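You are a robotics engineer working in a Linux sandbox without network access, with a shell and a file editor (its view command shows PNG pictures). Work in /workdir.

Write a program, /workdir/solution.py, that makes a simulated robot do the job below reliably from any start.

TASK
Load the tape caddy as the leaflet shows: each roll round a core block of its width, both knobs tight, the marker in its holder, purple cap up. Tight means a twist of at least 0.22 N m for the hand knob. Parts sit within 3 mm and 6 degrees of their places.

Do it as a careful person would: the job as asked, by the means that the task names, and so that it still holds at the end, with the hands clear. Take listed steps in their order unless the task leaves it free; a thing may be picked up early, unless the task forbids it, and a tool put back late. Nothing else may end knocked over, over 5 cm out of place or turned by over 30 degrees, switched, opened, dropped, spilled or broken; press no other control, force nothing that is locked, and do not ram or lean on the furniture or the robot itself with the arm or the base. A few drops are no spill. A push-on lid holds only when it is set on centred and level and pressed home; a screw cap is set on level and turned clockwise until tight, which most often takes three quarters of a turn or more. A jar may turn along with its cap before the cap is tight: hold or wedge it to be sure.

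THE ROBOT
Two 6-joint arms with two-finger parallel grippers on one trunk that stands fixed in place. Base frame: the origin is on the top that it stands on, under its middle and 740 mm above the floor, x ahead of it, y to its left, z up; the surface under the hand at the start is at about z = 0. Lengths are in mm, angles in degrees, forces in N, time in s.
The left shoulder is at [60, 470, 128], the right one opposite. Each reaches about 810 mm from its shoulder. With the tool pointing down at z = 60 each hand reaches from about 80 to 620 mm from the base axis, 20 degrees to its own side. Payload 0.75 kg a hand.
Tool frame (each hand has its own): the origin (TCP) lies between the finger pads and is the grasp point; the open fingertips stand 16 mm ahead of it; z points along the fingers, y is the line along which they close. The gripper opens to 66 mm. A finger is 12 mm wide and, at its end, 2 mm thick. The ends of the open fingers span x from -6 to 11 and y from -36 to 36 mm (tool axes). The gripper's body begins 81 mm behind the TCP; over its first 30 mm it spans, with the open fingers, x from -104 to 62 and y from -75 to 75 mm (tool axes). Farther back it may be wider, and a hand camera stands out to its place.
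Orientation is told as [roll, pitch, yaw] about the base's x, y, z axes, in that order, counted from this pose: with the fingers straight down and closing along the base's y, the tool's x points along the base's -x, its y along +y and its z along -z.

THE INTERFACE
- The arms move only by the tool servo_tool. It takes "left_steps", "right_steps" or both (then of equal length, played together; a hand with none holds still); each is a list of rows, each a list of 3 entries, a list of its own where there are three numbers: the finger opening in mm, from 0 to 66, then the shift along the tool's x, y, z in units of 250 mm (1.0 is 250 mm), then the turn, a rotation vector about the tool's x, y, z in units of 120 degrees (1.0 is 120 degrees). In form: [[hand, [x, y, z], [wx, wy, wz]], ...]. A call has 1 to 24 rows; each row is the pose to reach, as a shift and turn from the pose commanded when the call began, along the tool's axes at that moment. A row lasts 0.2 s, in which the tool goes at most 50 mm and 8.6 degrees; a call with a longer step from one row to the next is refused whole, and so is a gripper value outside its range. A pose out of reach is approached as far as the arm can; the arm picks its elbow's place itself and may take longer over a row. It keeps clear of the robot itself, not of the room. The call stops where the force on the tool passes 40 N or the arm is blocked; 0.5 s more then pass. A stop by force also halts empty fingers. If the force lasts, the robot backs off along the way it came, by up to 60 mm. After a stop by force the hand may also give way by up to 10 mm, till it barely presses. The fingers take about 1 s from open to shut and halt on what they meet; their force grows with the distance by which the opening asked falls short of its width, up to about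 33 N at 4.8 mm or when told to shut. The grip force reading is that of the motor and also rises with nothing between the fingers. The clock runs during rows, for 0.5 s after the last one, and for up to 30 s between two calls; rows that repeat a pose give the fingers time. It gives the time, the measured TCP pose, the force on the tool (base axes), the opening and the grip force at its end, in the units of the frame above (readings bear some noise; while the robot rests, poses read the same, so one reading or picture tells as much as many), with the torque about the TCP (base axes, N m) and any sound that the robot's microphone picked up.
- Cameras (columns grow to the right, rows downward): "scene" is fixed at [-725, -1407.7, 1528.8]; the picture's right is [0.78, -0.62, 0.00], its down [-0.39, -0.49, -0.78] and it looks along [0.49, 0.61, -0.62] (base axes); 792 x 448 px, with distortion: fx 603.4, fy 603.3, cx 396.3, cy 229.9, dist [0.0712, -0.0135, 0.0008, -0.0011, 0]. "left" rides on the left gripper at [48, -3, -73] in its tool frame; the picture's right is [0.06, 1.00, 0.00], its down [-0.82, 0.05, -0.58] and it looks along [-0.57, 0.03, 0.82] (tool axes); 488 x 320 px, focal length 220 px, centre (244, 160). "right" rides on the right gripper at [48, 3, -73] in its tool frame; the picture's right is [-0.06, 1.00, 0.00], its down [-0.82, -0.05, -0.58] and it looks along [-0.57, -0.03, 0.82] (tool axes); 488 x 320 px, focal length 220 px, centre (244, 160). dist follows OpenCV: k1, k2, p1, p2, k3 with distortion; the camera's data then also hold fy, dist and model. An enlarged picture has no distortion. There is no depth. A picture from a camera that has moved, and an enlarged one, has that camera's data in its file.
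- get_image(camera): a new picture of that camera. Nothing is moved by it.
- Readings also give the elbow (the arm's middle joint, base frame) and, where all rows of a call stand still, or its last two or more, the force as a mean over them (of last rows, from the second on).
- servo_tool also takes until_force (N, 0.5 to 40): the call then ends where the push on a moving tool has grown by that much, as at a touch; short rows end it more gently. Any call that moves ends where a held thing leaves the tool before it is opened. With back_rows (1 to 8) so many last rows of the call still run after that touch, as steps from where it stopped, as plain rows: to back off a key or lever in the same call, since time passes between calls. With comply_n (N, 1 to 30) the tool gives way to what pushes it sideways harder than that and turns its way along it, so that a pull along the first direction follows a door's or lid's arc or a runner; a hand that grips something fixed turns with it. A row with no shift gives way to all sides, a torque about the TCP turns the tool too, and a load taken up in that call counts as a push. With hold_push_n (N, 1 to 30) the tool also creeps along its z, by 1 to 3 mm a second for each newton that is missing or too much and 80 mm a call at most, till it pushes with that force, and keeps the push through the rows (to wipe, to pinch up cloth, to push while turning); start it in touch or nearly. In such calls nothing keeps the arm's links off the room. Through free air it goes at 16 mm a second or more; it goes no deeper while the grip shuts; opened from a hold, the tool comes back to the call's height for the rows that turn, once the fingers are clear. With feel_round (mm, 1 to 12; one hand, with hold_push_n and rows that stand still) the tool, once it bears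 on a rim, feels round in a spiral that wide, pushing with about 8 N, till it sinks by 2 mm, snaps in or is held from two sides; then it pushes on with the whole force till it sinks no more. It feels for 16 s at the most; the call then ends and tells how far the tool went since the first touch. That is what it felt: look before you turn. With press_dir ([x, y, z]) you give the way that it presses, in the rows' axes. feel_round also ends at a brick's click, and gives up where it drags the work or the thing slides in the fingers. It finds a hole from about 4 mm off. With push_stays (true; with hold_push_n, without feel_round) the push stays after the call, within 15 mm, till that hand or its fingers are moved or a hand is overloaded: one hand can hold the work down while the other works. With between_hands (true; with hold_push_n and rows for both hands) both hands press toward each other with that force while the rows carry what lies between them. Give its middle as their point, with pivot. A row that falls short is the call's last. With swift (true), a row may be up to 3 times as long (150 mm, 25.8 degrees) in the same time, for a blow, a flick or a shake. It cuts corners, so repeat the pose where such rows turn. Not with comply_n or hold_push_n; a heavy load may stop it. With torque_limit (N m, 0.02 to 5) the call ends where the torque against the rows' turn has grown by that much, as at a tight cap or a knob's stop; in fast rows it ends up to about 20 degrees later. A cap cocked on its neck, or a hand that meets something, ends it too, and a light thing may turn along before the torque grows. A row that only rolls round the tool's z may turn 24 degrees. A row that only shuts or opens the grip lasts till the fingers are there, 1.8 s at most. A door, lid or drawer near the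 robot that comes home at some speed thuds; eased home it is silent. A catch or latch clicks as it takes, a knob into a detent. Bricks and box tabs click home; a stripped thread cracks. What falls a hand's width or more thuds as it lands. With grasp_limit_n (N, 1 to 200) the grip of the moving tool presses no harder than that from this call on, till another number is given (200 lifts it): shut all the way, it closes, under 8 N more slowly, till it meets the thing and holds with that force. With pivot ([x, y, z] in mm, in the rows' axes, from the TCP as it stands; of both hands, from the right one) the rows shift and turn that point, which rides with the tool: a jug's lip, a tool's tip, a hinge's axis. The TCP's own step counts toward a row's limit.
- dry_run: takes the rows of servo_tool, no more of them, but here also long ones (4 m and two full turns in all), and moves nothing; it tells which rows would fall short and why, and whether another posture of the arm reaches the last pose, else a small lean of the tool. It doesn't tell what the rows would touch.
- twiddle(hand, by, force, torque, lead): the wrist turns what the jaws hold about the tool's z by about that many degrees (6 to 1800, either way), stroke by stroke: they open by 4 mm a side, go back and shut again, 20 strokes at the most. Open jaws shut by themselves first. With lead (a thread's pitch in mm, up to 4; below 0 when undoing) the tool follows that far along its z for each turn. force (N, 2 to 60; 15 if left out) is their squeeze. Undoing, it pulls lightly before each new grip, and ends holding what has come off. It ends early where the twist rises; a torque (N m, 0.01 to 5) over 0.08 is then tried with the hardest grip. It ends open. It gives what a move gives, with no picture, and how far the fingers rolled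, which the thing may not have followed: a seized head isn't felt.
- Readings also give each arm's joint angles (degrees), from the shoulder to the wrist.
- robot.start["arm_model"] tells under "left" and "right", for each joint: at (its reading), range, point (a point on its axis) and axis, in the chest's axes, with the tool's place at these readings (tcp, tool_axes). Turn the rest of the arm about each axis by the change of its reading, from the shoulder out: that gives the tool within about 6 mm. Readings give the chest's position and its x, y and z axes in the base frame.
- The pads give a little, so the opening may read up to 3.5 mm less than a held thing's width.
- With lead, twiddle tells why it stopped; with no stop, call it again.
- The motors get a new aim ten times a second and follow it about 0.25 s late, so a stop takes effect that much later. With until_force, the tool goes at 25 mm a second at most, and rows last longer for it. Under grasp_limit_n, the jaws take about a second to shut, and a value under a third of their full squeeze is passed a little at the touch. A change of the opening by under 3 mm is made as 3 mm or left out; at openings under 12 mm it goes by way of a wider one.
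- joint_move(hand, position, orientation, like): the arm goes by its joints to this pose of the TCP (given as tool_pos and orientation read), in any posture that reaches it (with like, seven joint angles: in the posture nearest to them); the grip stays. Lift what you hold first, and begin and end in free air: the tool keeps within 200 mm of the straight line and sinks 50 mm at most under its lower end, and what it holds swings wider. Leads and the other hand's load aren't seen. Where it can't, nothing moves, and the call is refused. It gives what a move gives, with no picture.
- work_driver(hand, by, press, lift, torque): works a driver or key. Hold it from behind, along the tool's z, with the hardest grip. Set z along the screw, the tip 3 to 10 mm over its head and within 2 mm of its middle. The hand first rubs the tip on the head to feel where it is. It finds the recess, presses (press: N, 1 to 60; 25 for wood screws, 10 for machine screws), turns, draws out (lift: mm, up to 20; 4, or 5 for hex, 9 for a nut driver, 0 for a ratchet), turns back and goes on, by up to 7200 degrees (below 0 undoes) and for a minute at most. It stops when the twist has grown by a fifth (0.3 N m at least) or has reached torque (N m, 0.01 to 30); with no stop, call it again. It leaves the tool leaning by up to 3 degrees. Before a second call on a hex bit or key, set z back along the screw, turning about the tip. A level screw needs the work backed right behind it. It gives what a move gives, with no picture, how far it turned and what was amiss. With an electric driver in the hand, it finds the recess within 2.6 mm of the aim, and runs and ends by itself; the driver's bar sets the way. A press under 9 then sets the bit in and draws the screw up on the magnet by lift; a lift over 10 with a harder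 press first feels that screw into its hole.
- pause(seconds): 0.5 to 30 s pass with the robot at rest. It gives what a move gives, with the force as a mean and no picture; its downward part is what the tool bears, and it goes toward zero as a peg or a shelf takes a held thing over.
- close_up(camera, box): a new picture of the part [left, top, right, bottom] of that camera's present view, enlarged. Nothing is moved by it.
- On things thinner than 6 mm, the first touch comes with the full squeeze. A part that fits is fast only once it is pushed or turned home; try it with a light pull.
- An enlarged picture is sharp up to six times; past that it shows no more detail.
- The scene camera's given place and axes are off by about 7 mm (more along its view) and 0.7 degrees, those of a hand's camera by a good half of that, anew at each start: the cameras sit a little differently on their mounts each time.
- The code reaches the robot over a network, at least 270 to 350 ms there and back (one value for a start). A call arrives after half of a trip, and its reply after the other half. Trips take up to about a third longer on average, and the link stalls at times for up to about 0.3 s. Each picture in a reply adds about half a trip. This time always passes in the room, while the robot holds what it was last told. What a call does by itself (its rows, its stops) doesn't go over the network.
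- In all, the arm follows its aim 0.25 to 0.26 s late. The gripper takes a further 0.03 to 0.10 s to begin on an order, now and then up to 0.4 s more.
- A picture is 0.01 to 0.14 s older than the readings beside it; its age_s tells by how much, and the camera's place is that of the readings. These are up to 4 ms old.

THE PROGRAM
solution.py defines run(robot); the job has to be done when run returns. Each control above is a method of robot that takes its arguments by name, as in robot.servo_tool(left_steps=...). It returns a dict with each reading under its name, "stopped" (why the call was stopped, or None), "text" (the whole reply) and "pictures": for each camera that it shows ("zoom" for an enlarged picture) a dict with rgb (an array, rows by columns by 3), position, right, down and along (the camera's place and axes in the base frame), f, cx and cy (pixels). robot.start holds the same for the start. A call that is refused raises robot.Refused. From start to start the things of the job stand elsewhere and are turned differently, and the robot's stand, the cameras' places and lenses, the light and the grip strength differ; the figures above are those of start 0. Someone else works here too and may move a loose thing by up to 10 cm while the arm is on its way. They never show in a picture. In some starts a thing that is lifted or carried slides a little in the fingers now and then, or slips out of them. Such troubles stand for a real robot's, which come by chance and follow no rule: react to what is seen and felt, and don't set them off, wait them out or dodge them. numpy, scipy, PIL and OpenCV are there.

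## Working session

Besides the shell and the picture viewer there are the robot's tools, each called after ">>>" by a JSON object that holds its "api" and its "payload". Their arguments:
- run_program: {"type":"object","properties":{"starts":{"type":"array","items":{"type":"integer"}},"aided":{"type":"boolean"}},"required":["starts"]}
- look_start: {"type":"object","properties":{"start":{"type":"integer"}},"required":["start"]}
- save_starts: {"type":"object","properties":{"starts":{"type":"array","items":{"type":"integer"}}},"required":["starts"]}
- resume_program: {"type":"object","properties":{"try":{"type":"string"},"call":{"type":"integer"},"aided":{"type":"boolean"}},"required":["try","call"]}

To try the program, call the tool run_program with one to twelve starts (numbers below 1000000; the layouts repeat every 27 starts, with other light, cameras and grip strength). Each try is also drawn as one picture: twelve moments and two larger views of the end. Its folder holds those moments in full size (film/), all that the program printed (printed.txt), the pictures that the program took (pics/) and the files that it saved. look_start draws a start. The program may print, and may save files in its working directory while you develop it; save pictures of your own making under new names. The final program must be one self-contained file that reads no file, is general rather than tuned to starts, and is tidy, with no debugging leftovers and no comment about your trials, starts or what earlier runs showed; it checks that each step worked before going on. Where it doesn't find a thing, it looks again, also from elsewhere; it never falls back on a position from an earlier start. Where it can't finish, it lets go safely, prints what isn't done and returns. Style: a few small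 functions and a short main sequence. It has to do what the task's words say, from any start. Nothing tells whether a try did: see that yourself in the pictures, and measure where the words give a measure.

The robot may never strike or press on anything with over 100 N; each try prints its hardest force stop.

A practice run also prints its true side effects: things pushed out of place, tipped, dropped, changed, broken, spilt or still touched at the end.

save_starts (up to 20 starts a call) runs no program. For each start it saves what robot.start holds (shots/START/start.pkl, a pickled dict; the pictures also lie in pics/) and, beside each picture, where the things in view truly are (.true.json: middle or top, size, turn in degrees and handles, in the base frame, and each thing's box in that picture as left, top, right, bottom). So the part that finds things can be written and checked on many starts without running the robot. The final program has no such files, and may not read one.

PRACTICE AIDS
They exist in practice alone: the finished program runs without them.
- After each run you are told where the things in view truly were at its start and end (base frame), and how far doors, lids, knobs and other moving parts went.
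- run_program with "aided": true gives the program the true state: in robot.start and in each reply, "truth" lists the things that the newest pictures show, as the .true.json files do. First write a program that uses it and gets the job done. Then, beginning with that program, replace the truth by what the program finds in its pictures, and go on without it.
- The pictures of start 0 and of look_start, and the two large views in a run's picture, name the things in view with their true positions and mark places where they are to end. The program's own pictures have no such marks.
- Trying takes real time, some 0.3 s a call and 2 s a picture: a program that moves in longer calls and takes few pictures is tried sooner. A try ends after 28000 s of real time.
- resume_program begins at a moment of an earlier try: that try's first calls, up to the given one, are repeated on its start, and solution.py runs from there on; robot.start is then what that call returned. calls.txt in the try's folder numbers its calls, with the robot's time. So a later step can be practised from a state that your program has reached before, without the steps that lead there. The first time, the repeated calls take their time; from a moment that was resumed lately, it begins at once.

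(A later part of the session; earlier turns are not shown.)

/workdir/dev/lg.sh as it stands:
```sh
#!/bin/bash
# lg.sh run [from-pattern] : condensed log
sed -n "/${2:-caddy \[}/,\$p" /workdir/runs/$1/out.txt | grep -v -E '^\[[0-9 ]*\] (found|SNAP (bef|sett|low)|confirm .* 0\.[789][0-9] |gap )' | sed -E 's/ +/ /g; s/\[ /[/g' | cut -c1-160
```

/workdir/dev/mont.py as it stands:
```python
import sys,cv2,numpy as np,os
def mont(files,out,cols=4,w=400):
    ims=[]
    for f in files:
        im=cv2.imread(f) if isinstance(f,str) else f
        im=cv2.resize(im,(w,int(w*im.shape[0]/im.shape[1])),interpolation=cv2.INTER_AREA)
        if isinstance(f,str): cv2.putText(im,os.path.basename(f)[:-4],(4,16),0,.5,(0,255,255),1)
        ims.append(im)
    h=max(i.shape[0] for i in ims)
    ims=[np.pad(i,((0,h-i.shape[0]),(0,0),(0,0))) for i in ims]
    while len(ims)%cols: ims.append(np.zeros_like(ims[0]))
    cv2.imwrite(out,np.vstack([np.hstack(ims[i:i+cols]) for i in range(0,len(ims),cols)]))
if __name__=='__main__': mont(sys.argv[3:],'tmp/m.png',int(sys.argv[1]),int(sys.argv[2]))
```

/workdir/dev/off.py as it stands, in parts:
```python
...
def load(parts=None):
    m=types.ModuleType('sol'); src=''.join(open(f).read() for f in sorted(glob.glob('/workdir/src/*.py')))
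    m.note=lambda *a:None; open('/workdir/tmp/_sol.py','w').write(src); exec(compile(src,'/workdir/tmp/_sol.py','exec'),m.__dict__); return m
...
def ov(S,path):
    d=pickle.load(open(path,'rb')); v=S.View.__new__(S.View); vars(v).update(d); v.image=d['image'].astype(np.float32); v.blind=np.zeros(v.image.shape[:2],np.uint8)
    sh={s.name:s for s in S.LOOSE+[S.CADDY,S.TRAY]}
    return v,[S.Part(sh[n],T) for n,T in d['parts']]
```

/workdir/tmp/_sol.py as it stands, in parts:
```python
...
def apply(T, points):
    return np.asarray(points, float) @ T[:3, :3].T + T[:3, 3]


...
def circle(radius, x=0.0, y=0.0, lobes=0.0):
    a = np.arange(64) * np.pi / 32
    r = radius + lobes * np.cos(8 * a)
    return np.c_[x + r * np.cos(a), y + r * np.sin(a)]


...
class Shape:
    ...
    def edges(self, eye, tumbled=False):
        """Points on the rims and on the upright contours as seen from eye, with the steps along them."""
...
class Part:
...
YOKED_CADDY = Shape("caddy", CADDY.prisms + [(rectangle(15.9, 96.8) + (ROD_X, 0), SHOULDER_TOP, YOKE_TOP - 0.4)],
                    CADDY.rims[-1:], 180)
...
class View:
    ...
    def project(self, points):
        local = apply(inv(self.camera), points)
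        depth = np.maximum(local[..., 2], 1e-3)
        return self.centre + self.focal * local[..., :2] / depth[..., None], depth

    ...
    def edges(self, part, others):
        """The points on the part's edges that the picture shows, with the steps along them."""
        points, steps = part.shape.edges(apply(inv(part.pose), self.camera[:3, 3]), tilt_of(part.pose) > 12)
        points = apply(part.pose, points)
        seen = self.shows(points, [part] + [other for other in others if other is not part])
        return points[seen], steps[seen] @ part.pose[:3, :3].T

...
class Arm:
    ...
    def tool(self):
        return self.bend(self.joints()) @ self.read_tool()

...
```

```bash
cd /workdir && dev/lg.sh 025_start3 | grep -v -E "feel|caddy_in (0\.[89]|1\.0)|  settle| settle " | cut -c1-170
```

```text
[63 92] caddy [392.02 1.1 0. ] 4.96
[63 92] SNAP step 0
[65 92] pick right thick core block [154.71 -249.52 45.41] 83.70 0.00 0
[74 128] regard thick core block 0.96 [-0.4 -0.39 0.28 0.32 -0.41 -0.2 ] 33.00
[75 128] set_down right [204.58 2.67 46.43] 90.00 0.32 0.00
[84 144] pick left thick core block [204.52 -1.07 45.24] -89.92 20.00 0
[93 157] regard thick core block 0.85 [-0.39 -1.58 -0.07 0.05 -0.44 0.13] 33.00
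[96 161] regard thick core block 0.88 [0.45 -0.28 0.3 -0.06 -0.01 0.06] 33.00
[96 161] caddy_in 0.73 [0.2 -0.35 0.28 0.12 0.14 0.1 ]
[96 161] caddy_in 0.77 [0.13 -1.02 0.27 0.01 0.2 -0.07]
[101 171] regard thick core block 0.88 [-0.22 -0.66 0.28 0.11 0.02 0.12] 33.00
[101 171] off [0.37 -0.16 -0.17]
[106 182] caddy_in 0.79 [-0.18 1.07 -0.42 0.23 -0.02 0.05]
[106 182] placed thick core block 0.87 [-0.29 -0.1 -0.54 -0.4 -0.41 -0.29]
[106 182] SNAP step 1
[109 186] pick right thin core block [439.97 -237.56 31.02] 89.40 20.00 0
[118 199] regard thin core block 0.84 [-0.2 -0.27 -0.28 0.11 -0.1 0.13] 32.80
[122 205] regard thin core block 0.89 [0.02 -0.28 0.13 -0.03 -0.52 0.19] 32.80
[122 205] caddy_in 0.77 [0.04 0. -0.21 -0. -0.02 -0.02]
[126 212] regard thin core block 0.84 [-0.43 -0.06 -0.1 0.56 -0.23 -0.06] 32.80
[126 212] off [0.1 -0.97 1.36]
[131 223] placed thin core block 0.88 [-0.1 -0.79 1.8 0.28 0.04 0.23]
[131 223] SNAP step 2
[134 227] pick left blue tape [227.71 196.4 54.37] -30.41 20.00 0
[143 239] regard blue tape 0.81 [1.11 -0.43 0.11 -0.21 -0.5 0.08] 13.50
[146 245] regard blue tape 0.85 [0.5 0.34 -0.31 -0.1 0.45 0.03] 13.50
[146 245] caddy_in 0.76 [-0.07 -0.73 -0.57 0.18 0.04 0.18]
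[146 245] caddy_in 0.76 [-0.06 -0.23 -0.68 0.2 0.03 -0.02]
[155 264] regard blue tape 0.82 [-0.26 -0.2 -0.29 -0.12 -0.19 0.05] 13.30
[155 264] off [-0.34 0.75 0.19]
[156 267] stopped left stopped in row 5 (left hand): the force on the tool changed by as much as was asked; the commanded pose now li [359.45 69. 112.71] [-2.7,
[157 269] stopped left stopped in row 5 (left hand): the force on the tool changed by as much as was asked; the commanded pose now li [361.22 68.66 111.83] [-2.
[158 269] TROUBLE the blue tape did not go down
[158 269] SNAP trouble
[160 271] regard blue tape 0.80 [1.29 1.31 -2.53 -2.13 3.55 0.71] 13.50
[164 276] regard blue tape 0.83 [-0.14 -0.01 0.09 -0.1 0.01 0.04] 13.50
[164 276] caddy_in 0.73 [-0.55 -0.59 -1. 0.15 -0.12 -0.1 ]
[168 283] regard blue tape 0.84 [0.8 0.1 -0.54 -0.19 0.05 -0.33] 13.50
[168 283] off [-0.8 -0.07 -0.51]
[169 286] stopped left stopped in row 5 (left hand): the force on the tool changed by as much as was asked; the commanded pose now li [360.98 72.65 114.51] [-1.
[176 298] caddy_in 0.79 [0.02 0.08 -0.01 0.07 0.1 0. ]
[176 298] placed blue tape 0.94 [-2.16 -1.14 -0.82 -0.55 0.61 -0. ]
[176 298] SNAP step 3
[178 298] pick left green tape [291.08 312.54 29.12] -28.11 0.02 0
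[188 315] regard green tape 0.93 [0.12 0.75 -1.25 -2.08 -1.81 0. ] 14.00
[189 315] set_down left [160.5 -3.62 23.28] -90.00 2.81 0.00
[198 332] pick right green tape [162.85 8.5 22.74] 75.09 26.00 0
[207 345] regard green tape 0.95 [0.95 1.78 -0. 0.48 0.54 -0.23] 14.80
[211 352] regard green tape 0.81 [-0.31 0.24 0.09 -0.03 -0.33 0.01] 14.80
[215 360] regard green tape 0.83 [-0.1 -0.19 -0.11 -0.21 0. 0.1 ] 14.80
[215 360] off [0.21 -0.18 -0.72]
[221 370] placed green tape 0.94 [-1.77 0.5 -0.81 -0.17 -0.3 -0. ]
[221 370] SNAP step 4
[223 370] pick right thick core block [303.87 -233.45 51.29] 89.34 0.02 0
[227 375] confirm thick core block 0.13 [-2.36 -1.97 -0.05 -0. -0. -1.71]
[235 392] cand [249.55 -226.58 8. ] 0.68630034
[235 392] cand [257.55 -230.58 0. ] 0.64418906
[235 392] cand [237.55 -218.58 0. ] 0.6137633
[235 392] cand [241.55 -226.58 0. ] 0.59462374
[235 392] cand [249.55 -234.58 0. ] 0.59072864
[235 392] cand [233.55 -242.58 0. ] 0.5803542
[235 392] cand [249.55 -218.58 0. ] 0.5722181
[235 392] cand [305.55 -222.58 0. ] 0.56839985
[235 392] cand [237.55 -234.58 0. ] 0.56631213
[235 392] cand [261.55 -222.58 0. ] 0.55875885
[235 392] cand [233.55 -226.58 8. ] 0.548824
[235 392] cand [229.55 -214.58 0. ] 0.5444254
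[235 392] SNAP locate 6 4
[237 392] pick right thick core block [251.1 -226.06 51.26] 91.40 0.00 0
[246 416] regard thick core block 0.96 [-0.13 0.74 -0.43 0.18 -0.14 -0.39] 33.00
[247 416] set_down right [204.48 2.89 42.87] 90.00 0.63 0.00
[256 432] pick left thick core block [205.19 0.87 45.24] -89.88 20.00 0
[265 445] regard thick core block 0.90 [-1.08 1.39 0.63 -0.17 -0.61 -0.02] 33.00
[268 449] regard thick core block 0.88 [0.18 0.13 -0.14 -0.16 0.18 -0.03] 33.00
[268 449] caddy_in 0.75 [0.05 0.43 0.1 0.01 0.08 0.3 ]
[268 449] caddy_in 0.75 [0.04 0.07 0.09 0.04 0.1 0.06]
[273 458] regard thick core block 0.81 [-0.23 -0.27 -0.36 0.11 -0.26 -0.09] 33.00
[273 458] off [1.02 0.63 -0.37]
[279 472] placed thick core block 0.93 [0.24 -0.47 0.28 -0.04 -0.09 -0.04]
[279 472] SNAP step 5
[282 476] pick right thick core block [508.02 -237.14 51.29] 89.70 20.00 0
[292 490] regard thick core block 0.84 [-0.57 2.15 -0.19 -0.14 0.09 -0.39] 33.00
[295 495] regard thick core block 0.89 [-0.31 -0.36 0.26 -0.11 -0.43 0.18] 33.00
[295 495] caddy_in 0.76 [0.2 -0.39 -0.07 -0.04 -0.06 0.12]
[295 495] caddy_in 0.77 [0.01 -0.06 -0.08 -0.05 -0.07 0.01]
[299 502] regard thick core block 0.88 [0.57 0.29 -0.39 0.34 0.17 0.15] 33.00
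[299 502] off [0.64 1.16 0.01]
[303 510] regard thick core block 0.87 [-0.14 -0.23 0.26 -0.03 -0.12 0. ] 33.00
[303 510] off [-0.42 0.35 -1.25]
[309 522] placed thick core block 0.85 [-0.23 -0.17 0.75 0.24 -0.06 1.08]
[309 522] SNAP step 6
[312 526] pick left red tape [428.98 308.73 54.14] -17.76 20.02 0
[321 538] regard red tape 0.80 [-0.44 -0.05 0.42 -0.35 -0.41 0.13] 11.20
[324 543] regard red tape 0.79 [1.29 -0.38 -0.97 0.17 0.83 -0.07] 11.20
[329 552] regard red tape 0.80 [0.11 0.51 0.14 0.12 0.05 -0.05] 11.20
[329 552] off [0.17 -0.15 0.55]
[335 563] caddy_in 0.79 [-0.24 0.58 0.49 -0. -0.1 0.4 ]
[335 563] caddy_in 0.78 [-0.01 0.1 0.51 0.02 -0.11 0.02]
[335 563] placed red tape 0.97 [0.57 -2.27 -1.2 -0.23 0.45 -0. ]
[335 563] SNAP step 7
[337 563] pick left orange tape [456.8 192.09 54.18] -35.15 0.04 0
[347 580] regard orange tape 0.88 [0.27 1.18 0.28 -0.61 -0.26 0. ] 11.70
[348 580] set_down left [160.81 -3.8 49.67] -90.00 0.80 0.00
[359 600] pick right orange tape [163.6 9.91 48.05] 75.36 20.00 0
[361 604] confirm orange tape 0.59 [0.28 -0.37 -0.33 -0.01 0.01 0. ]
[363 606] confirm orange tape 0.55 [-0.42 -0.66 -0.26 -0.02 0.02 0. ]
[372 624] cand [204.37 -3.5 0. ] 0.80633825
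[372 624] cand [212.37 0.5 0. ] 0.6849137
[372 624] cand [200.37 4.5 0. ] 0.66566044
[372 624] cand [208.37 8.5 0. ] 0.6385198
[372 624] cand [196.37 -7.5 0. ] 0.6104869
[372 624] cand [208.37 -11.5 0. ] 0.6097689
[372 624] cand [200.37 0.5 16. ] 0.60467476
[372 624] cand [208.37 -3.5 16. ] 0.60406977
[372 624] cand [216.37 -7.5 0. ] 0.60245985
[372 624] cand [192.37 0.5 0. ] 0.5749038
[372 624] cand [200.37 -15.5 0. ] 0.5221183
[372 624] cand [204.37 -11.5 16. ] 0.52135247
[372 624] SNAP locate 14 4
[374 624] pick right orange tape [162.36 9.85 47.2 ] 75.36 19.99 0
[383 641] regard orange tape 0.92 [-1. -0.36 0.17 0.24 0.15 -0.09] 12.50
[387 648] regard orange tape 0.95 [-0.05 0.22 -0.02 -0.11 0.06 0.04] 12.50
[391 656] regard orange tape 0.91 [0.71 0.09 0.09 -0.02 -0.07 0.01] 12.50
[391 656] off [0.45 0.17 -1.17]
[396 666] placed orange tape 0.96 [0.51 0.75 0.31 0.53 1.03 0. ]
[396 666] SNAP step 8
[398 666] pick right thin core block [371.87 -236.97 30.91] 89.37 19.99 0
[407 679] regard thin core block 0.90 [-0.35 0.41 -0.29 0.1 -0.68 -0.17] 32.80
[411 684] regard thin core block 0.91 [0.31 -0.31 0.62 -0.21 0.17 0.05] 32.80
[411 684] caddy_in 0.79 [-0.11 0.51 -0.14 0.09 -0.02 0.18]
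[411 684] caddy_in 0.78 [-0.02 0.12 -0.15 0.12 -0.01 -0. ]
[419 701] regard thin core block 0.82 [-0.34 -0.06 -0.71 0.09 -0.11 0.17] 32.80
[419 701] off [-0.41 -0.44 -0.45]
[425 712] placed thin core block 0.92 [-0.48 -0.15 0.91 -0.13 0.19 0.67]
[425 712] SNAP step 9
[428 716] pick left yellow tape [334.27 200.57 28.75] -45.98 9.98 0
[438 730] regard yellow tape 0.89 [0.28 -0.38 -0.84 -0.11 -1.07 0.03] 13.30
[439 730] set_down left [160.83 -1.58 22.58] -90.00 8.85 0.00
[448 747] pick right yellow tape [160.72 9.92 23.05] 74.73 20.00 0
[457 760] regard yellow tape 0.89 [0.32 -1. -0.04 0.45 0.09 -0.17] 13.00
[461 768] regard yellow tape 0.88 [0.51 -0.6 0.04 -0.28 0.56 0.11] 13.00
[468 782] regard yellow tape 0.86 [-0.73 0.54 -0.19 -0.14 -0.5 0.05] 13.00
[468 782] off [-0.05 -0.64 0.2 ]
[473 790] placed yellow tape 0.98 [0.34 0.92 0.05 -0.16 0.27 -0. ]
[473 790] SNAP step 10
[475 790] pick right yoke [278.59 -332.54 25.19] 7.77 15.03 0
[485 806] regard yoke 0.96 [-1.31 -1.23 -0.72 0.3 -0.56 0.14] 31.20
[488 812] regard yoke 0.95 [0.02 0.29 0.32 0.04 0.02 0.05] 31.20
[488 812] caddy_in 0.76 [-0.11 0.41 -0.15 0.18 -0.11 0.29]
[488 812] caddy_in 0.77 [-0.03 0.08 -0.13 0.17 -0.15 0.01]
[493 822] regard yoke 0.93 [0.05 0.1 -0.32 0.15 0.11 -0.11] 31.20
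[493 822] off [-0.07 -0.24 -0.21]
[498 830] placed yoke 0.90 [-0.5 0.47 0.41 -0.73 0.67 0.23]
[498 830] SNAP step 11
[500 830] pick right hand knob [151.17 -347.77 22.85] 38.47 0.00 0
[509 845] regard hand knob 0.91 [-0.95 0.12 0.73 0.45 -1.45 0.24] 30.70
[510 845] set_down right [205.1 -0.61 22.99] 90.00 1.45 0.00
[519 861] pick left hand knob [203.73 1.53 23. ] -90.49 0.00 0
[528 874] regard hand knob 0.87 [-1.14 -0.36 1.7 0.61 -0.68 0.53] 30.70
[531 882] regard hand knob 0.88 [0.57 0.03 -0.33 -0.41 -0.33 0.03] 30.70
[535 889] regard hand knob 0.92 [-0.52 0.08 -0.44 0.31 0.36 -0.2 ] 30.70
[535 889] off [0.22 -0.58 -1.44]
[539 900] thread 3.27 0.48 [0.44 1.74 -2.13 0.83 1.88 -2.42 1.11 1.27 -2.82]
[544 909] knob 0.93 [404.66 75.74 140.39] [-1.04 -1.9 20.69]
[547 916] SNAP regripped
[553 929] knob 0.90 [403.88 76.02 139.6 ] [-1.88 -0.48 27.99]
[554 931] SNAP regripped
[560 945] knob 0.90 [403.69 76.15 138.86] [-1.66 -0.03 29.14]
[563 952] SNAP regripped
[569 965] knob 0.91 [403.37 76.26 138.08] [-1.41 -0.81 25.53]
[570 968] SNAP regripped
[576 981] knob 0.92 [402.96 76.58 137.16] [-0.29 0.57 28.73]
[579 988] SNAP regripped
[585 1002] knob 0.91 [401.72 77.13 136.32] [-2.93 -0.69 29.18]
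[590 1014] SNAP regripped
[596 1027] knob 0.86 [401.06 77.16 135.76] [-0.4 0.57 27.14]
[597 1030] SNAP regripped
[603 1043] knob 0.89 [401.02 77.22 134.97] [0.36 -0.22 27.01]
[604 1045] SNAP regripped
[610 1059] knob 0.86 [400.83 77.12 134.62] [0.11 0.87 30.76]
[613 1066] SNAP regripped
[614 1068] stopped left stopped in row 9 (left hand): the torque grew by the amount asked; the commanded pose is now the measured one [400.04 77.94 158.3 ] [2.3
[615 1070] stopped left stopped in row 5 (left hand): the torque grew by the amount asked; the commanded pose is now the measured one [400.05 77.93 158.3 ] [4.5
[615 1070] tight 134.62 [[388.0, -402.0, 17.0], [404.0, 81.0, 145.0]]
[617 1074] SNAP step 12
[620 1076] pick right hand knob [380.27 -403.69 28.8 ] 96.98 0.00 0
[629 1089] regard hand knob 0.87 [-0.15 -0.95 0.33 0.49 -0.2 0.45] 30.70
[631 1093] regard hand knob 0.88 [0.6 0.21 -0.49 0.11 1.17 -0.17] 30.70
[637 1105] regard hand knob 0.88 [-0.06 0.05 -0.18 0.53 -1.03 0.49] 30.70
[637 1105] off [0.01 -0.22 0.1 ]
[641 1116] thread 1.09 0.99 [0.01 -0.67 -1.89 -1.1 -1.11 -2.43 -1.73 -0. -2.72]
[646 1125] knob 0.92 [415.84 -69.51 140.75] [0.12 1.31 20.99]
[649 1132] SNAP regripped
[655 1145] knob 0.91 [415.94 -69.69 139.79] [1.67 -0.13 25.32]
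[656 1147] SNAP regripped
[662 1161] knob 0.91 [414.21 -70.64 138.99] [0.27 1.68 26.53]
[663 1163] SNAP regripped
[669 1177] knob 0.90 [414.22 -70.7 138.24] [0.53 1.93 27.17]
[670 1179] SNAP regripped
[676 1192] knob 0.87 [414.14 -70.84 137.65] [0.78 1.14 27.15]
[677 1194] SNAP regripped
[683 1208] knob 0.92 [413.87 -70.88 136.81] [0.28 1.1 28.31]
[686 1215] SNAP regripped
[692 1229] knob 0.92 [412.87 -71.18 136. ] [0.21 1.68 26.54]
[693 1231] SNAP regripped
[699 1244] knob 0.92 [412.95 -71.12 134.9 ] [0.27 0.13 26.79]
[700 1246] SNAP regripped
[706 1260] knob 0.93 [412.33 -71.67 134.49] [1.22 0.33 26.52]
[707 1262] SNAP regripped
[708 1264] stopped right stopped in row 7 (right hand): the torque grew by the amount asked; the commanded pose is now the measured one [411.42 -71.72 160.66] [
[709 1266] stopped right stopped in row 5 (right hand): the torque grew by the amount asked; the commanded pose is now the measured one [411.3 -71.62 160.65] [3
[709 1266] tight 134.49 [[416.0, -71.0, 145.0], [404.0, 79.0, 145.0]]
[711 1270] SNAP step 13
[713 1270] pick right marker [502.94 -382.39 115.97] 15.00 15.00 0
[723 1286] regard marker 0.81 [-1.96 -0.17 -2.15 0.23 -1.91 -0.06] 18.20
[727 1294] regard marker 0.83 [0.29 -0.01 0.27 -0.05 0.13 0.01] 18.20
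[735 1311] regard marker 0.82 [0.65 0.01 0.11 -0.05 0.16 0.01] 18.20
[735 1311] off [0.25 0.06 -0.04]
[736 1315] stopped right stopped in row 10 (right hand): the force on the tool changed by as much as was asked; the commanded pose now [332.39 -0.11 126.53] [-2
[740 1319] placed marker 0.77 [-0.7 -1.19 3.66 0.3 -0.01 0. ]
[741 1323] max elbow y 508.10
```

```bash
cd /workdir/dev && cat d6.py && python3 d6.py 025_start8 0 503 527 left | cut -c1-220; python3 d6.py 025_start3 0 533 541 left | cut -c1-220
```

```text
from off import *
log=pickle.load(open('/workdir/runs/'+sys.argv[1]+'/log.pkl','rb')); n0,a,b=map(int,sys.argv[2:5]); h=sys.argv[5] if len(sys.argv)>5 else 'right'
for i,(n,k,r) in enumerate(log):
    if a<=i+n0<=b and h+'_tool_pos' in r:
        rows=k.get(h+'_steps'); last=np.array(rows[-1][1])*250 if rows else None
        print(i+n0,len(rows or []),last,{q:v for q,v in k.items() if 'steps' not in q},np.array(r[h+'_tool_pos']),np.array(r[h+'_joint angles'])[[0,1,3,4,5,6]],r[h+'_ft_force'],' | '.join(l for l in r['text'].split('\n') if not l.startswith(('left_','chest','right_','t:')) and 'joints allow' not in l)[:150])
503 8 [-1.48  0.52 10.53] {} [413.7  57.1 173.8] [ 50.7  44.3  31.8  -3.4 103.8 145.2] [10.7, -12.5, 3.2] 
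504 8 [ 0.38  1.82 -1.16] {} [412.8  57.3 175.5] [ 50.8  42.3  35.3  -3.7 101.3 145.7] [10.2, -13.9, 4.0] 
505 8 [0.71 1.07 0.59] {} [412.1  56.9 174.7] [ 50.8  42.   35.9  -3.3 100.8 145.1] [10.1, -12.8, 4.7] 
507 6 [ 0.11  1.   14.43] {} [410.8  55.9 165. ] [ 50.9  41.4  38.9  -3.2  98.6 145.3] [8.4, -10.0, 3.8] 
508 10 [0 0 0] {'torque_limit': 0.3} [409.2  56.5 164.6] [50.9 41.2 39.2 -2.9 98.7 44.9] [-0.5, 1.0, -1.8] 
509 10 [0 0 0] {'torque_limit': 0.3} [410.5  56.4 166.3] [ 50.9  41.2  38.9  -3.2  98.7 -55.8] [6.0, -7.1, 1.5] 
510 10 [0 0 0] {'torque_limit': 0.3} [409.9  56.1 164.8] [  50.9   41.2   39.3   -3.1   98.4 -156.8] [8.4, -9.8, 5.9] 
511 16 [0 0 0] {} [410.2  56.2 169.6] [ 50.9  40.8  39.   -3.1  98.6 166.1] [5.0, -6.5, 3.4] 
512 4 [  0.2   -1.36 -29.86] {} [409.1  57.5 203.1] [ 50.9  43.3  27.8  -3.2 106.7 166.4] [-8.4, 9.9, -4.5] 
514 4 [-13.09  28.15   7.01] {} [380.2  54.8 181.9] [ 53.4  38.4  40.9  -2.8 101.6 147.4] [7.7, -10.1, 1.7] 
515 2 [ -2.53   1.09 -12.17] {} [377.9  56.9 193.2] [ 53.6  36.5  42.1  -3.1 101.2 147.3] [9.2, -12.5, 4.8] 
517 3 [  3.26 -33.07  -2.17] {} [409.7  57.9 211.1] [ 50.8  44.3  24.4  -3.2 108.7 144.9] [-7.6, 8.5, -4.4] 
518 8 [ 1.8   0.11 22.36] {} [414.6  56.4 176. ] [ 50.7  45.2  29.8  -3.6 105.  144.7] [11.1, -13.1, 4.1] 
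519 8 [0.07 3.14 0.96] {} [410.5  54.3 174.5] [ 51.2  42.6  34.8  -3.7 101.4 145.3] [10.9, -14.6, 4.6] 
520 8 [-1.73 -1.22 -0.26] {} [411.   56.  175.7] [ 50.9  41.9  35.9  -3.3 100.8 145.2] [10.4, -13.3, 4.5] 
522 6 [-0.14  0.14 14.81] {} [411.   55.2 167.3] [ 50.9  41.6  38.   -3.1  99.1 145. ] [3.8, -4.7, 1.4] 
523 10 [0 0 0] {'torque_limit': 0.3} [409.8  55.8 164.8] [50.9 41.1 39.4 -3.1 98.3 44.1] [3.4, -4.0, 3.1] 
524 10 [0 0 0] {'torque_limit': 0.3} [410.5  56.4 165.8] [ 50.9  41.1  39.2  -3.3  98.5 -56.7] [1.1, -3.1, 0.3] 
525 10 [0 0 0] {'torque_limit': 0.3} [410.8  56.  165.6] [  50.9   41.1   39.3   -3.2   98.3 -157.8] [5.7, -6.4, 1.6] 
526 16 [0 0 0] {} [410.1  55.8 166.3] [ 50.9  40.8  39.7  -3.   98.  166.2] [6.1, -8.2, 3.1] 
527 4 [  0.21  -1.34 -29.87] {} [409.4  56.5 202.5] [ 50.9  43.9  26.8  -3.1 107.2 166.4] [-8.3, 9.6, -5.0] 
533 8 [0.44 1.39 8.  ] {} [410.1  73.9 170.3] [ 49.3  38.5  43.   -2.   98.9 148.1] [7.1, -8.9, 2.5] 
534 8 [-2.49  1.92  1.31] {} [407.7  76.2 170. ] [ 49.2  35.6  48.3  -1.8  95.  148. ] [10.4, -11.6, 3.0] 
536 7 [ 0.82  0.28 15.46] {} [409.   74.7 164.2] [ 49.2  35.5  49.4  -1.7  93.4 147.8] [0.8, 0.3, 0.4] 
537 10 [0 0 0] {'torque_limit': 0.3} [407.1  78.3 161.6] [49.1 35.5 50.  -1.6 94.  47.2] [-7.5, 8.9, -7.0] 
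538 10 [0 0 0] {'torque_limit': 0.3} [409.   79.6 161.3] [ 48.9  35.5  50.1  -1.8  93.9 -53.9] [3.5, -2.3, 5.9] 
539 10 [0 0 0] {'torque_limit': 0.3} [410.   77.4 160.9] [  48.9   35.5   50.2   -1.7   93.1 -154.8] [8.4, -8.3, 5.6] 
540 2 [0. 0. 0.] {} [409.   76.5 161.1] [  49.1   35.5   50.2   -1.7   93.1 -155.2] [3.2, -2.2, 0.4] 
541 3 [  0.62  -0.29 -19.97] {} [406.9  76.8 183.2] [  49.2   35.5   45.8   -1.7   97.3 -155.2] [-6.7, 6.5, -3.8] 
```

```bash
cd /workdir && ls runs/025_start8/ov | grep jpg | tail -32 | tr '\n' ' '; python3 dev/mont.py 2 800 runs/025_start8/ov/0501_caddy.jpg runs/025_start8/ov/0506_regard.jpg runs/025_start8/ov/0516_caddy.jpg runs/025_start8/ov/0521_regard.jpg
```

```text
0467_placed.jpg 0471_confirm.jpg 0473_confirm.jpg 0478_regard.jpg 0491_confirm.jpg 0493_confirm.jpg 0498_regard.jpg 0501_caddy.jpg 0501_regard.jpg 0506_regard.jpg 0513_regard.jpg 0516_caddy.jpg 0516_regard.jpg 0521_regard.jpg 0528_regard.jpg 0531_caddy.jpg 0531_regard.jpg 0539_regard.jpg 0546_regard.jpg 0549_caddy.jpg 0549_regard.jpg 0559_regard.jpg 0565_regard.jpg 0572_regard.jpg 0575_caddy.jpg 0575_regard.jpg 0581_regard.jpg 0588_regard.jpg 0591_caddy.jpg 0591_regard.jpg 0598_regard.jpg 0605_regard.jpg 
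```

View /workdir/tmp/m.png

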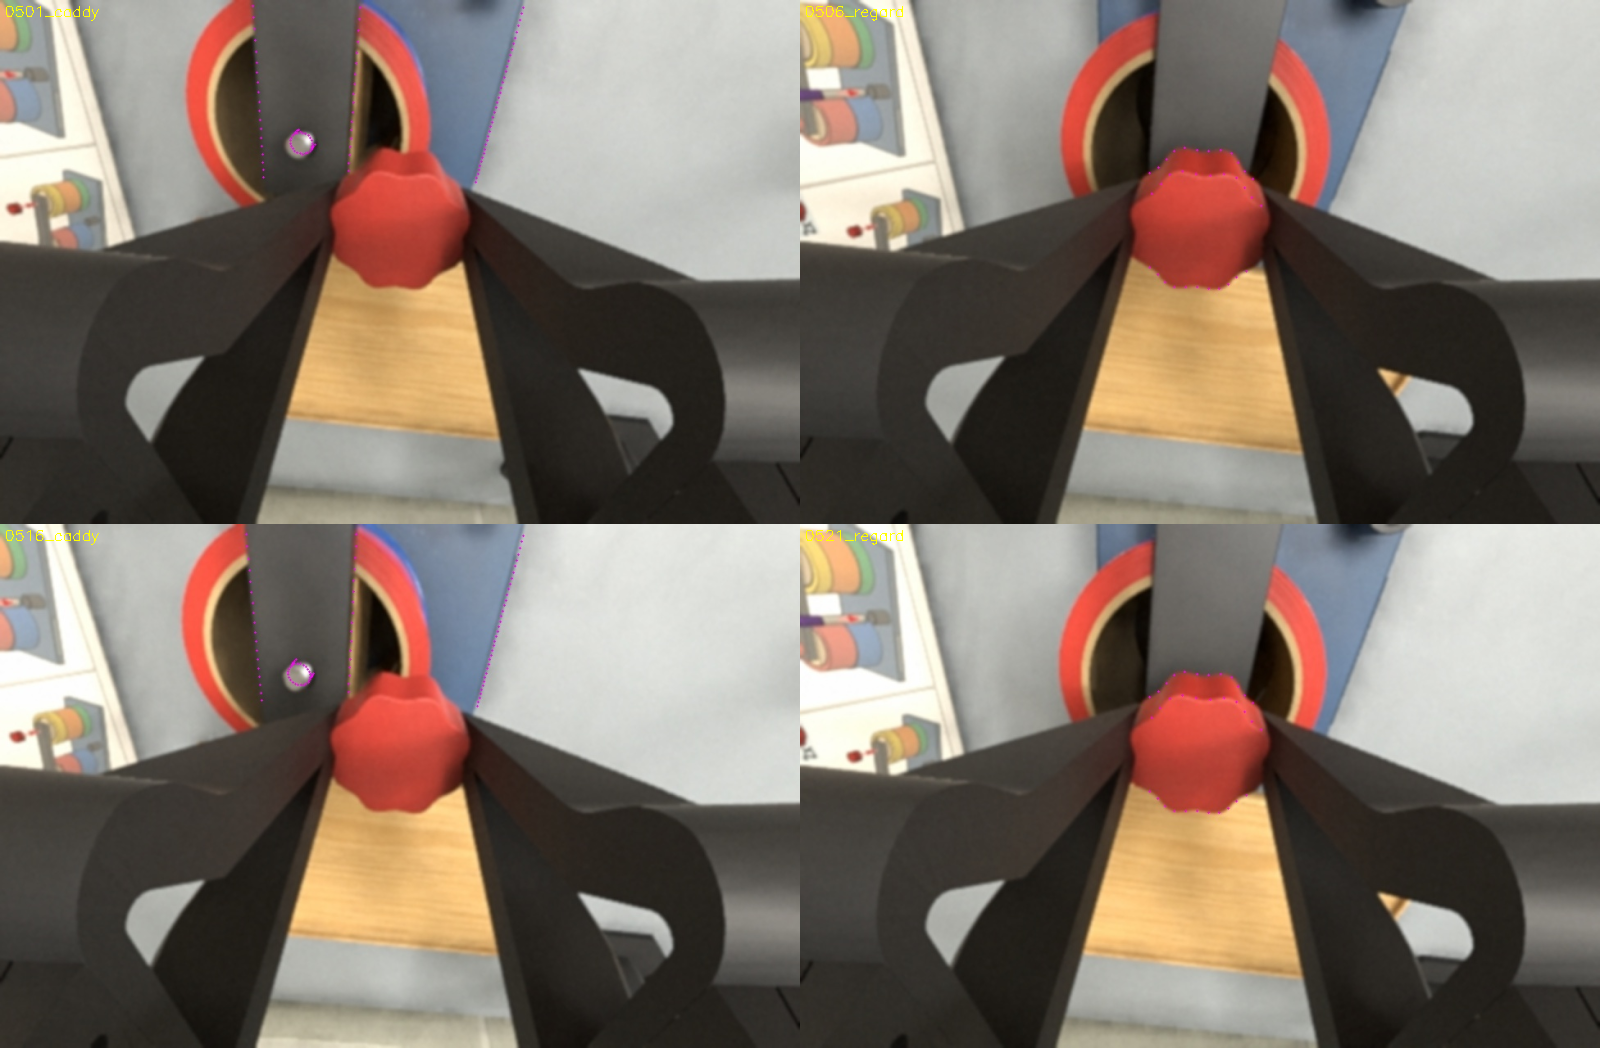

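```bash
cd /workdir/dev && cat > d30.py <<'E'
from off import *
run,a,b,h=sys.argv[1],int(sys.argv[2]),int(sys.argv[3]),sys.argv[4]
log=pickle.load(open('/workdir/runs/'+run+'/log.pkl','rb'))
n0=int(sys.argv[5]) if len(sys.argv)>5 else 0
for i,(n,k,r) in enumerate(log):
    if a<=i+n0<=b:
        tr=[(t['centre'],t.get('tilt')) for t in r.get('truth',[]) if ('knob' in t['name'] and t['centre'][2]>100) or 'caddy' in t['name']]
        print(i+n0,n,r.get(h+'_tool_pos'),r.get(h+'_ft_force'),tr)
E
python3 d30.py 025_start8 503 527 left; echo;  python3 d30.py 025_start3 533 545 left; python3 d30.py 025_start3 635 645 right; python3 - <<'E'
import pickle
log=pickle.load(open('/workdir/runs/025_start8/log.pkl','rb'))
print([t for t in log[506][2]['truth'] if 'knob' in t['name'] or 'caddy' in t['name']])
E
```

```text
503 servo_tool [413.7, 57.1, 173.8] [10.7, -12.5, 3.2] [([397.0, -16.0, 72.0], 0), ([413.0, 57.0, 162.0], 1), ([679.0, 21.0, 133.0], 0)]
504 servo_tool [412.8, 57.3, 175.5] [10.2, -13.9, 4.0] [([397.0, -16.0, 72.0], 0), ([412.0, 57.0, 164.0], 1), ([679.0, 21.0, 133.0], 0)]
505 servo_tool [412.1, 56.9, 174.7] [10.1, -12.8, 4.7] [([397.0, -16.0, 72.0], 0), ([412.0, 56.0, 163.0], 1), ([679.0, 21.0, 133.0], 0)]
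506 get_image None None [([397.0, -16.0, 72.0], 0), ([412.0, 56.0, 163.0], 1), ([679.0, 21.0, 133.0], 0)]
507 servo_tool [410.8, 55.9, 165.0] [8.4, -10.0, 3.8] [([397.0, -16.0, 72.0], 0), ([411.0, 55.0, 154.0], 1), ([679.0, 21.0, 133.0], 0)]
508 servo_tool [409.2, 56.5, 164.6] [-0.5, 1.0, -1.8] [([397.0, -16.0, 72.0], 0), ([407.0, 58.0, 153.0], 1), ([679.0, 21.0, 133.0], 0)]
509 servo_tool [410.5, 56.4, 166.3] [6.0, -7.1, 1.5] [([397.0, -16.0, 72.0], 0), ([411.0, 59.0, 155.0], 2), ([679.0, 21.0, 133.0], 0)]
510 servo_tool [409.9, 56.1, 164.8] [8.4, -9.8, 5.9] [([397.0, -16.0, 72.0], 0), ([411.0, 56.0, 154.0], 1), ([679.0, 21.0, 133.0], 0)]
511 servo_tool [410.2, 56.2, 169.6] [5.0, -6.5, 3.4] [([397.0, -16.0, 72.0], 0), ([411.0, 56.0, 158.0], 2), ([679.0, 21.0, 133.0], 0)]
512 servo_tool [409.1, 57.5, 203.1] [-8.4, 9.9, -4.5] [([397.0, -16.0, 72.0], 0), ([410.0, 57.0, 192.0], 2)]
513 get_image None None [([397.0, -16.0, 72.0], 0), ([410.0, 56.0, 192.0], 2)]
514 servo_tool [380.2, 54.8, 181.9] [7.7, -10.1, 1.7] [([397.0, -16.0, 72.0], 0), ([380.0, 54.0, 170.0], 1)]
515 servo_tool [377.9, 56.9, 193.2] [9.2, -12.5, 4.8] [([397.0, -16.0, 72.0], 0), ([377.0, 56.0, 182.0], 0)]
516 get_image None None [([397.0, -16.0, 72.0], 0), ([377.0, 56.0, 182.0], 0)]
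517 servo_tool [409.7, 57.9, 211.1] [-7.6, 8.5, -4.4] [([397.0, -16.0, 72.0], 0), ([410.0, 57.0, 200.0], 3)]
518 servo_tool [414.6, 56.4, 176.0] [11.1, -13.1, 4.1] [([397.0, -16.0, 72.0], 0), ([415.0, 56.0, 165.0], 1), ([679.0, 21.0, 133.0], 0)]
519 servo_tool [410.5, 54.3, 174.5] [10.9, -14.6, 4.6] [([397.0, -16.0, 72.0], 0), ([411.0, 54.0, 163.0], 1), ([679.0, 21.0, 133.0], 0)]
520 servo_tool [411.0, 56.0, 175.7] [10.4, -13.3, 4.5] [([397.0, -16.0, 72.0], 0), ([411.0, 55.0, 164.0], 1), ([679.0, 21.0, 133.0], 0)]
521 get_image None None [([397.0, -16.0, 72.0], 0), ([411.0, 55.0, 164.0], 1), ([679.0, 21.0, 133.0], 0)]
522 servo_tool [411.0, 55.2, 167.3] [3.8, -4.7, 1.4] [([397.0, -16.0, 72.0], 0), ([411.0, 55.0, 156.0], 1), ([679.0, 21.0, 133.0], 0)]
523 servo_tool [409.8, 55.8, 164.8] [3.4, -4.0, 3.1] [([397.0, -16.0, 72.0], 0), ([408.0, 57.0, 153.0], 1), ([679.0, 21.0, 133.0], 0)]
524 servo_tool [410.5, 56.4, 165.8] [1.1, -3.1, 0.3] [([397.0, -16.0, 72.0], 0), ([410.0, 59.0, 155.0], 2), ([679.0, 21.0, 133.0], 0)]
525 servo_tool [410.8, 56.0, 165.6] [5.7, -6.4, 1.6] [([397.0, -16.0, 72.0], 0), ([412.0, 56.0, 154.0], 1), ([679.0, 21.0, 133.0], 0)]
526 servo_tool [410.1, 55.8, 166.3] [6.1, -8.2, 3.1] [([397.0, -16.0, 72.0], 0), ([410.0, 55.0, 155.0], 1), ([679.0, 21.0, 133.0], 0)]
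527 servo_tool [409.4, 56.5, 202.5] [-8.3, 9.6, -5.0] [([397.0, -16.0, 72.0], 0), ([410.0, 56.0, 191.0], 2)]

533 servo_tool [410.1, 73.9, 170.3] [7.1, -8.9, 2.5] [([396.0, 3.0, 72.0], 0), ([409.0, 77.0, 161.0], 0)]
534 servo_tool [407.7, 76.2, 170.0] [10.4, -11.6, 3.0] [([396.0, 3.0, 72.0], 0), ([407.0, 79.0, 161.0], 1)]
535 get_image None None [([396.0, 3.0, 72.0], 0), ([407.0, 79.0, 161.0], 1)]
536 servo_tool [409.0, 74.7, 164.2] [0.8, 0.3, 0.4] [([396.0, 3.0, 72.0], 0), ([408.0, 77.0, 155.0], 2)]
537 servo_tool [407.1, 78.3, 161.6] [-7.5, 8.9, -7.0] [([396.0, 3.0, 72.0], 0), ([407.0, 79.0, 153.0], 0)]
538 servo_tool [409.0, 79.6, 161.3] [3.5, -2.3, 5.9] [([396.0, 3.0, 72.0], 0), ([407.0, 79.0, 152.0], 0)]
539 servo_tool [410.0, 77.4, 160.9] [8.4, -8.3, 5.6] [([396.0, 3.0, 72.0], 0), ([407.0, 79.0, 152.0], 0)]
540 servo_tool [409.0, 76.5, 161.1] [3.2, -2.2, 0.4] [([396.0, 3.0, 72.0], 0), ([407.0, 79.0, 152.0], 0)]
541 servo_tool [406.9, 76.8, 183.2] [-6.7, 6.5, -3.8] [([396.0, 3.0, 72.0], 0), ([407.0, 79.0, 152.0], 0)]
542 servo_tool [406.7, 76.4, 185.1] [3.5, -3.8, 4.1] [([396.0, 3.0, 72.0], 0), ([407.0, 79.0, 152.0], 0)]
543 servo_tool [407.4, 75.9, 158.8] [7.2, -8.7, 2.6] [([396.0, 3.0, 72.0], 0), ([407.0, 79.0, 152.0], 0)]
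544 get_image None None [([396.0, 3.0, 72.0], 0), ([407.0, 79.0, 152.0], 0)]
545 servo_tool [410.6, 77.9, 171.5] [10.2, -11.0, 3.1] [([396.0, 3.0, 72.0], 0), ([407.0, 79.0, 152.0], 0)]
635 servo_tool [419.5, -58.0, 169.8] [10.7, 12.2, 3.7] [([394.0, 4.0, 72.0], 0), ([421.0, -67.0, 159.0], 1), ([404.0, 81.0, 145.0], 0), ([678.0, 0.0, 133.0], 0)]
636 servo_tool [418.8, -59.5, 170.8] [6.5, 8.2, 1.7] [([394.0, 4.0, 72.0], 0), ([420.0, -68.0, 161.0], 1), ([404.0, 81.0, 145.0], 0), ([678.0, 0.0, 133.0], 0)]
637 get_image None None [([394.0, 4.0, 72.0], 0), ([420.0, -68.0, 161.0], 1), ([404.0, 81.0, 145.0], 0), ([678.0, 0.0, 133.0], 0)]
638 servo_tool [418.4, -59.9, 163.5] [6.8, 7.6, 3.2] [([394.0, 4.0, 72.0], 0), ([420.0, -68.0, 153.0], 0), ([404.0, 81.0, 145.0], 0), ([678.0, 0.0, 133.0], 0)]
639 servo_tool [418.3, -60.0, 163.2] [8.4, 9.7, 5.3] [([394.0, 4.0, 72.0], 0), ([420.0, -68.0, 153.0], 0), ([404.0, 81.0, 145.0], 0), ([678.0, 0.0, 133.0], 0)]
640 servo_tool [418.4, -59.9, 162.7] [12.3, 13.0, 4.9] [([394.0, 4.0, 72.0], 0), ([420.0, -68.0, 152.0], 0), ([404.0, 81.0, 145.0], 0), ([678.0, 0.0, 133.0], 0)]
641 servo_tool [418.1, -60.1, 162.4] [6.8, 7.9, 3.0] [([394.0, 4.0, 72.0], 0), ([420.0, -68.0, 152.0], 0), ([404.0, 81.0, 145.0], 0), ([678.0, 0.0, 133.0], 0)]
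642 servo_tool [417.7, -59.8, 161.8] [8.0, 9.6, 3.4] [([394.0, 4.0, 72.0], 0), ([420.0, -68.0, 152.0], 0), ([404.0, 81.0, 145.0], 0), ([678.0, 0.0, 133.0], 0)]
643 servo_tool [416.1, -61.7, 191.5] [-7.6, -10.1, -4.1] [([394.0, 4.0, 72.0], 0), ([420.0, -68.0, 152.0], 0), ([404.0, 81.0, 145.0], 0)]
644 servo_tool [416.0, -60.7, 190.9] [-9.0, -9.7, -4.4] [([394.0, 4.0, 72.0], 0), ([420.0, -68.0, 152.0], 0), ([404.0, 81.0, 145.0], 0)]
645 servo_tool [418.7, -58.0, 161.3] [9.8, 10.1, 3.5] [([394.0, 4.0, 72.0], 0), ([420.0, -68.0, 152.0], 0), ([404.0, 81.0, 145.0], 0), ([678.0, 0.0, 133.0], 0)]
[{'name': 'caddy base', 'centre': [397.0, -16.0, 72.0], 'size': [280.0, 160.0, 143.0], 'yaw': -89.0, 'tilt': 0, 'foot_top_z': [0.0, 143.0]}, {'name': 'hand knob', 'centre': [412.0, 56.0, 163.0], 'size': [34.0, 34.0, 21.0], 'yaw': 73.0, 'tilt': 1, 'foot_top_z': [152.0, 174.0]}, {'name': 'hand knob', 'centre': [396.0, -399.0, 17.0], 'size': [34.0, 34.0, 21.0], 'yaw': 29.0, 'tilt': 0, 'foot_top_z': [6.0, 27.0]}, {'name': 'caddy leaflet', 'centre': [679.0, 21.0, 133.0], 'size': [420.0, 193.0, 265.0], 'yaw': -90.0, 'tilt': 0, 'foot_top_z': [0.0, 265.0]}]
```

```bash
cd /workdir/dev && grep -E "caddy_in" ../runs/025_start3/out.txt | tail -14; cat > d31.py <<'E'
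from off import *
S=load(); S.YOKED_CADDY.name='caddy'
ims=[]
for f in sys.argv[1:]:
    v,parts=ov(S,'/workdir/runs/'+f)
    c=S.Part(S.YOKED_CADDY,parts[0].pose)
    studs=S.apply(c.pose,[(S.ROD_X,y,140) for y in(-75,75)])
    st=studs[np.argmin(np.linalg.norm(studs-v.tool[:3,3],axis=1))]
    u=v.project(st[None])[0][0]; k=9; w=22
    x0,y0=(u-w).astype(int)
    im=cv2.resize(np.clip(v.image[max(y0,0):y0+2*w,x0:x0+2*w,::-1],0,255).astype(np.uint8),None,fx=k,fy=k,interpolation=cv2.INTER_CUBIC)
    im2=im.copy()
    for p in v.project(v.edges(c,[])[0])[0]: cv2.circle(im2,(int((p[0]-x0+.5)*k),int((p[1]-max(y0,0)+.5)*k)),2,(255,0,255),-1)
    ims.append(cv2.resize(np.vstack([im,im2]),(396,792)))
cv2.imwrite('/workdir/tmp/m.png',np.hstack(ims))
E
ls ../runs/025_start3/ov/*caddy.pkl | tail -9; python3 d31.py 025_start8/ov/0467_caddy.pkl 025_start8/ov/0501_caddy.pkl 025_start3/ov/0531_caddy.pkl 025_start3/ov/0631_caddy.pkl
```

```text
[473 790] caddy_in 0.86 [-0.77  0.01  0.04 -0.07 -0.12 -0.03]
[473 790] caddy_in 0.86 [-0.09  0.05  0.02 -0.06 -0.13  0.05]
[488 812] caddy_in 0.76 [-0.11  0.41 -0.15  0.18 -0.11  0.29]
[488 812] caddy_in 0.77 [-0.03  0.08 -0.13  0.17 -0.15  0.01]
[498 830] caddy_in 0.87 [-0.12  0.56 -0.32  0.27  0.   -0.17]
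[498 830] caddy_in 0.87 [-0.01  0.06 -0.33  0.29  0.01 -0.  ]
[531 882] caddy_in 0.92 [-0.08 -2.97 -0.93 -0.13  0.01  0.12]
[531 882] caddy_in 0.87 [-0.   -0.34 -1.01 -0.13  0.01  0.07]
[631 1093] caddy_in 0.90 [-1.75  4.49 -0.59 -0.18 -0.2   0.76]
[631 1093] caddy_in 0.89 [ 0.23  0.04 -0.33 -0.23 -0.25  0.03]
[727 1294] caddy_in 0.83 [-1.44 -3.02 -0.62 -0.02  0.27 -1.62]
[727 1294] caddy_in 0.87 [ 0.17  0.18 -1.23  0.02 -0.19 -0.12]
[740 1319] caddy_in 0.89 [-1.03  0.62 -0.66 -0.05 -0.4   0.41]
[740 1319] caddy_in 0.87 [-0.11  0.04 -0.67 -0.06 -0.37 -0.  ]
../runs/025_start3/ov/0425_caddy.pkl
../runs/025_start3/ov/0461_caddy.pkl
../runs/025_start3/ov/0473_caddy.pkl
../runs/025_start3/ov/0488_caddy.pkl
../runs/025_start3/ov/0498_caddy.pkl
../runs/025_start3/ov/0531_caddy.pkl
../runs/025_start3/ov/0631_caddy.pkl
../runs/025_start3/ov/0727_caddy.pkl
../runs/025_start3/ov/0740_caddy.pkl
```

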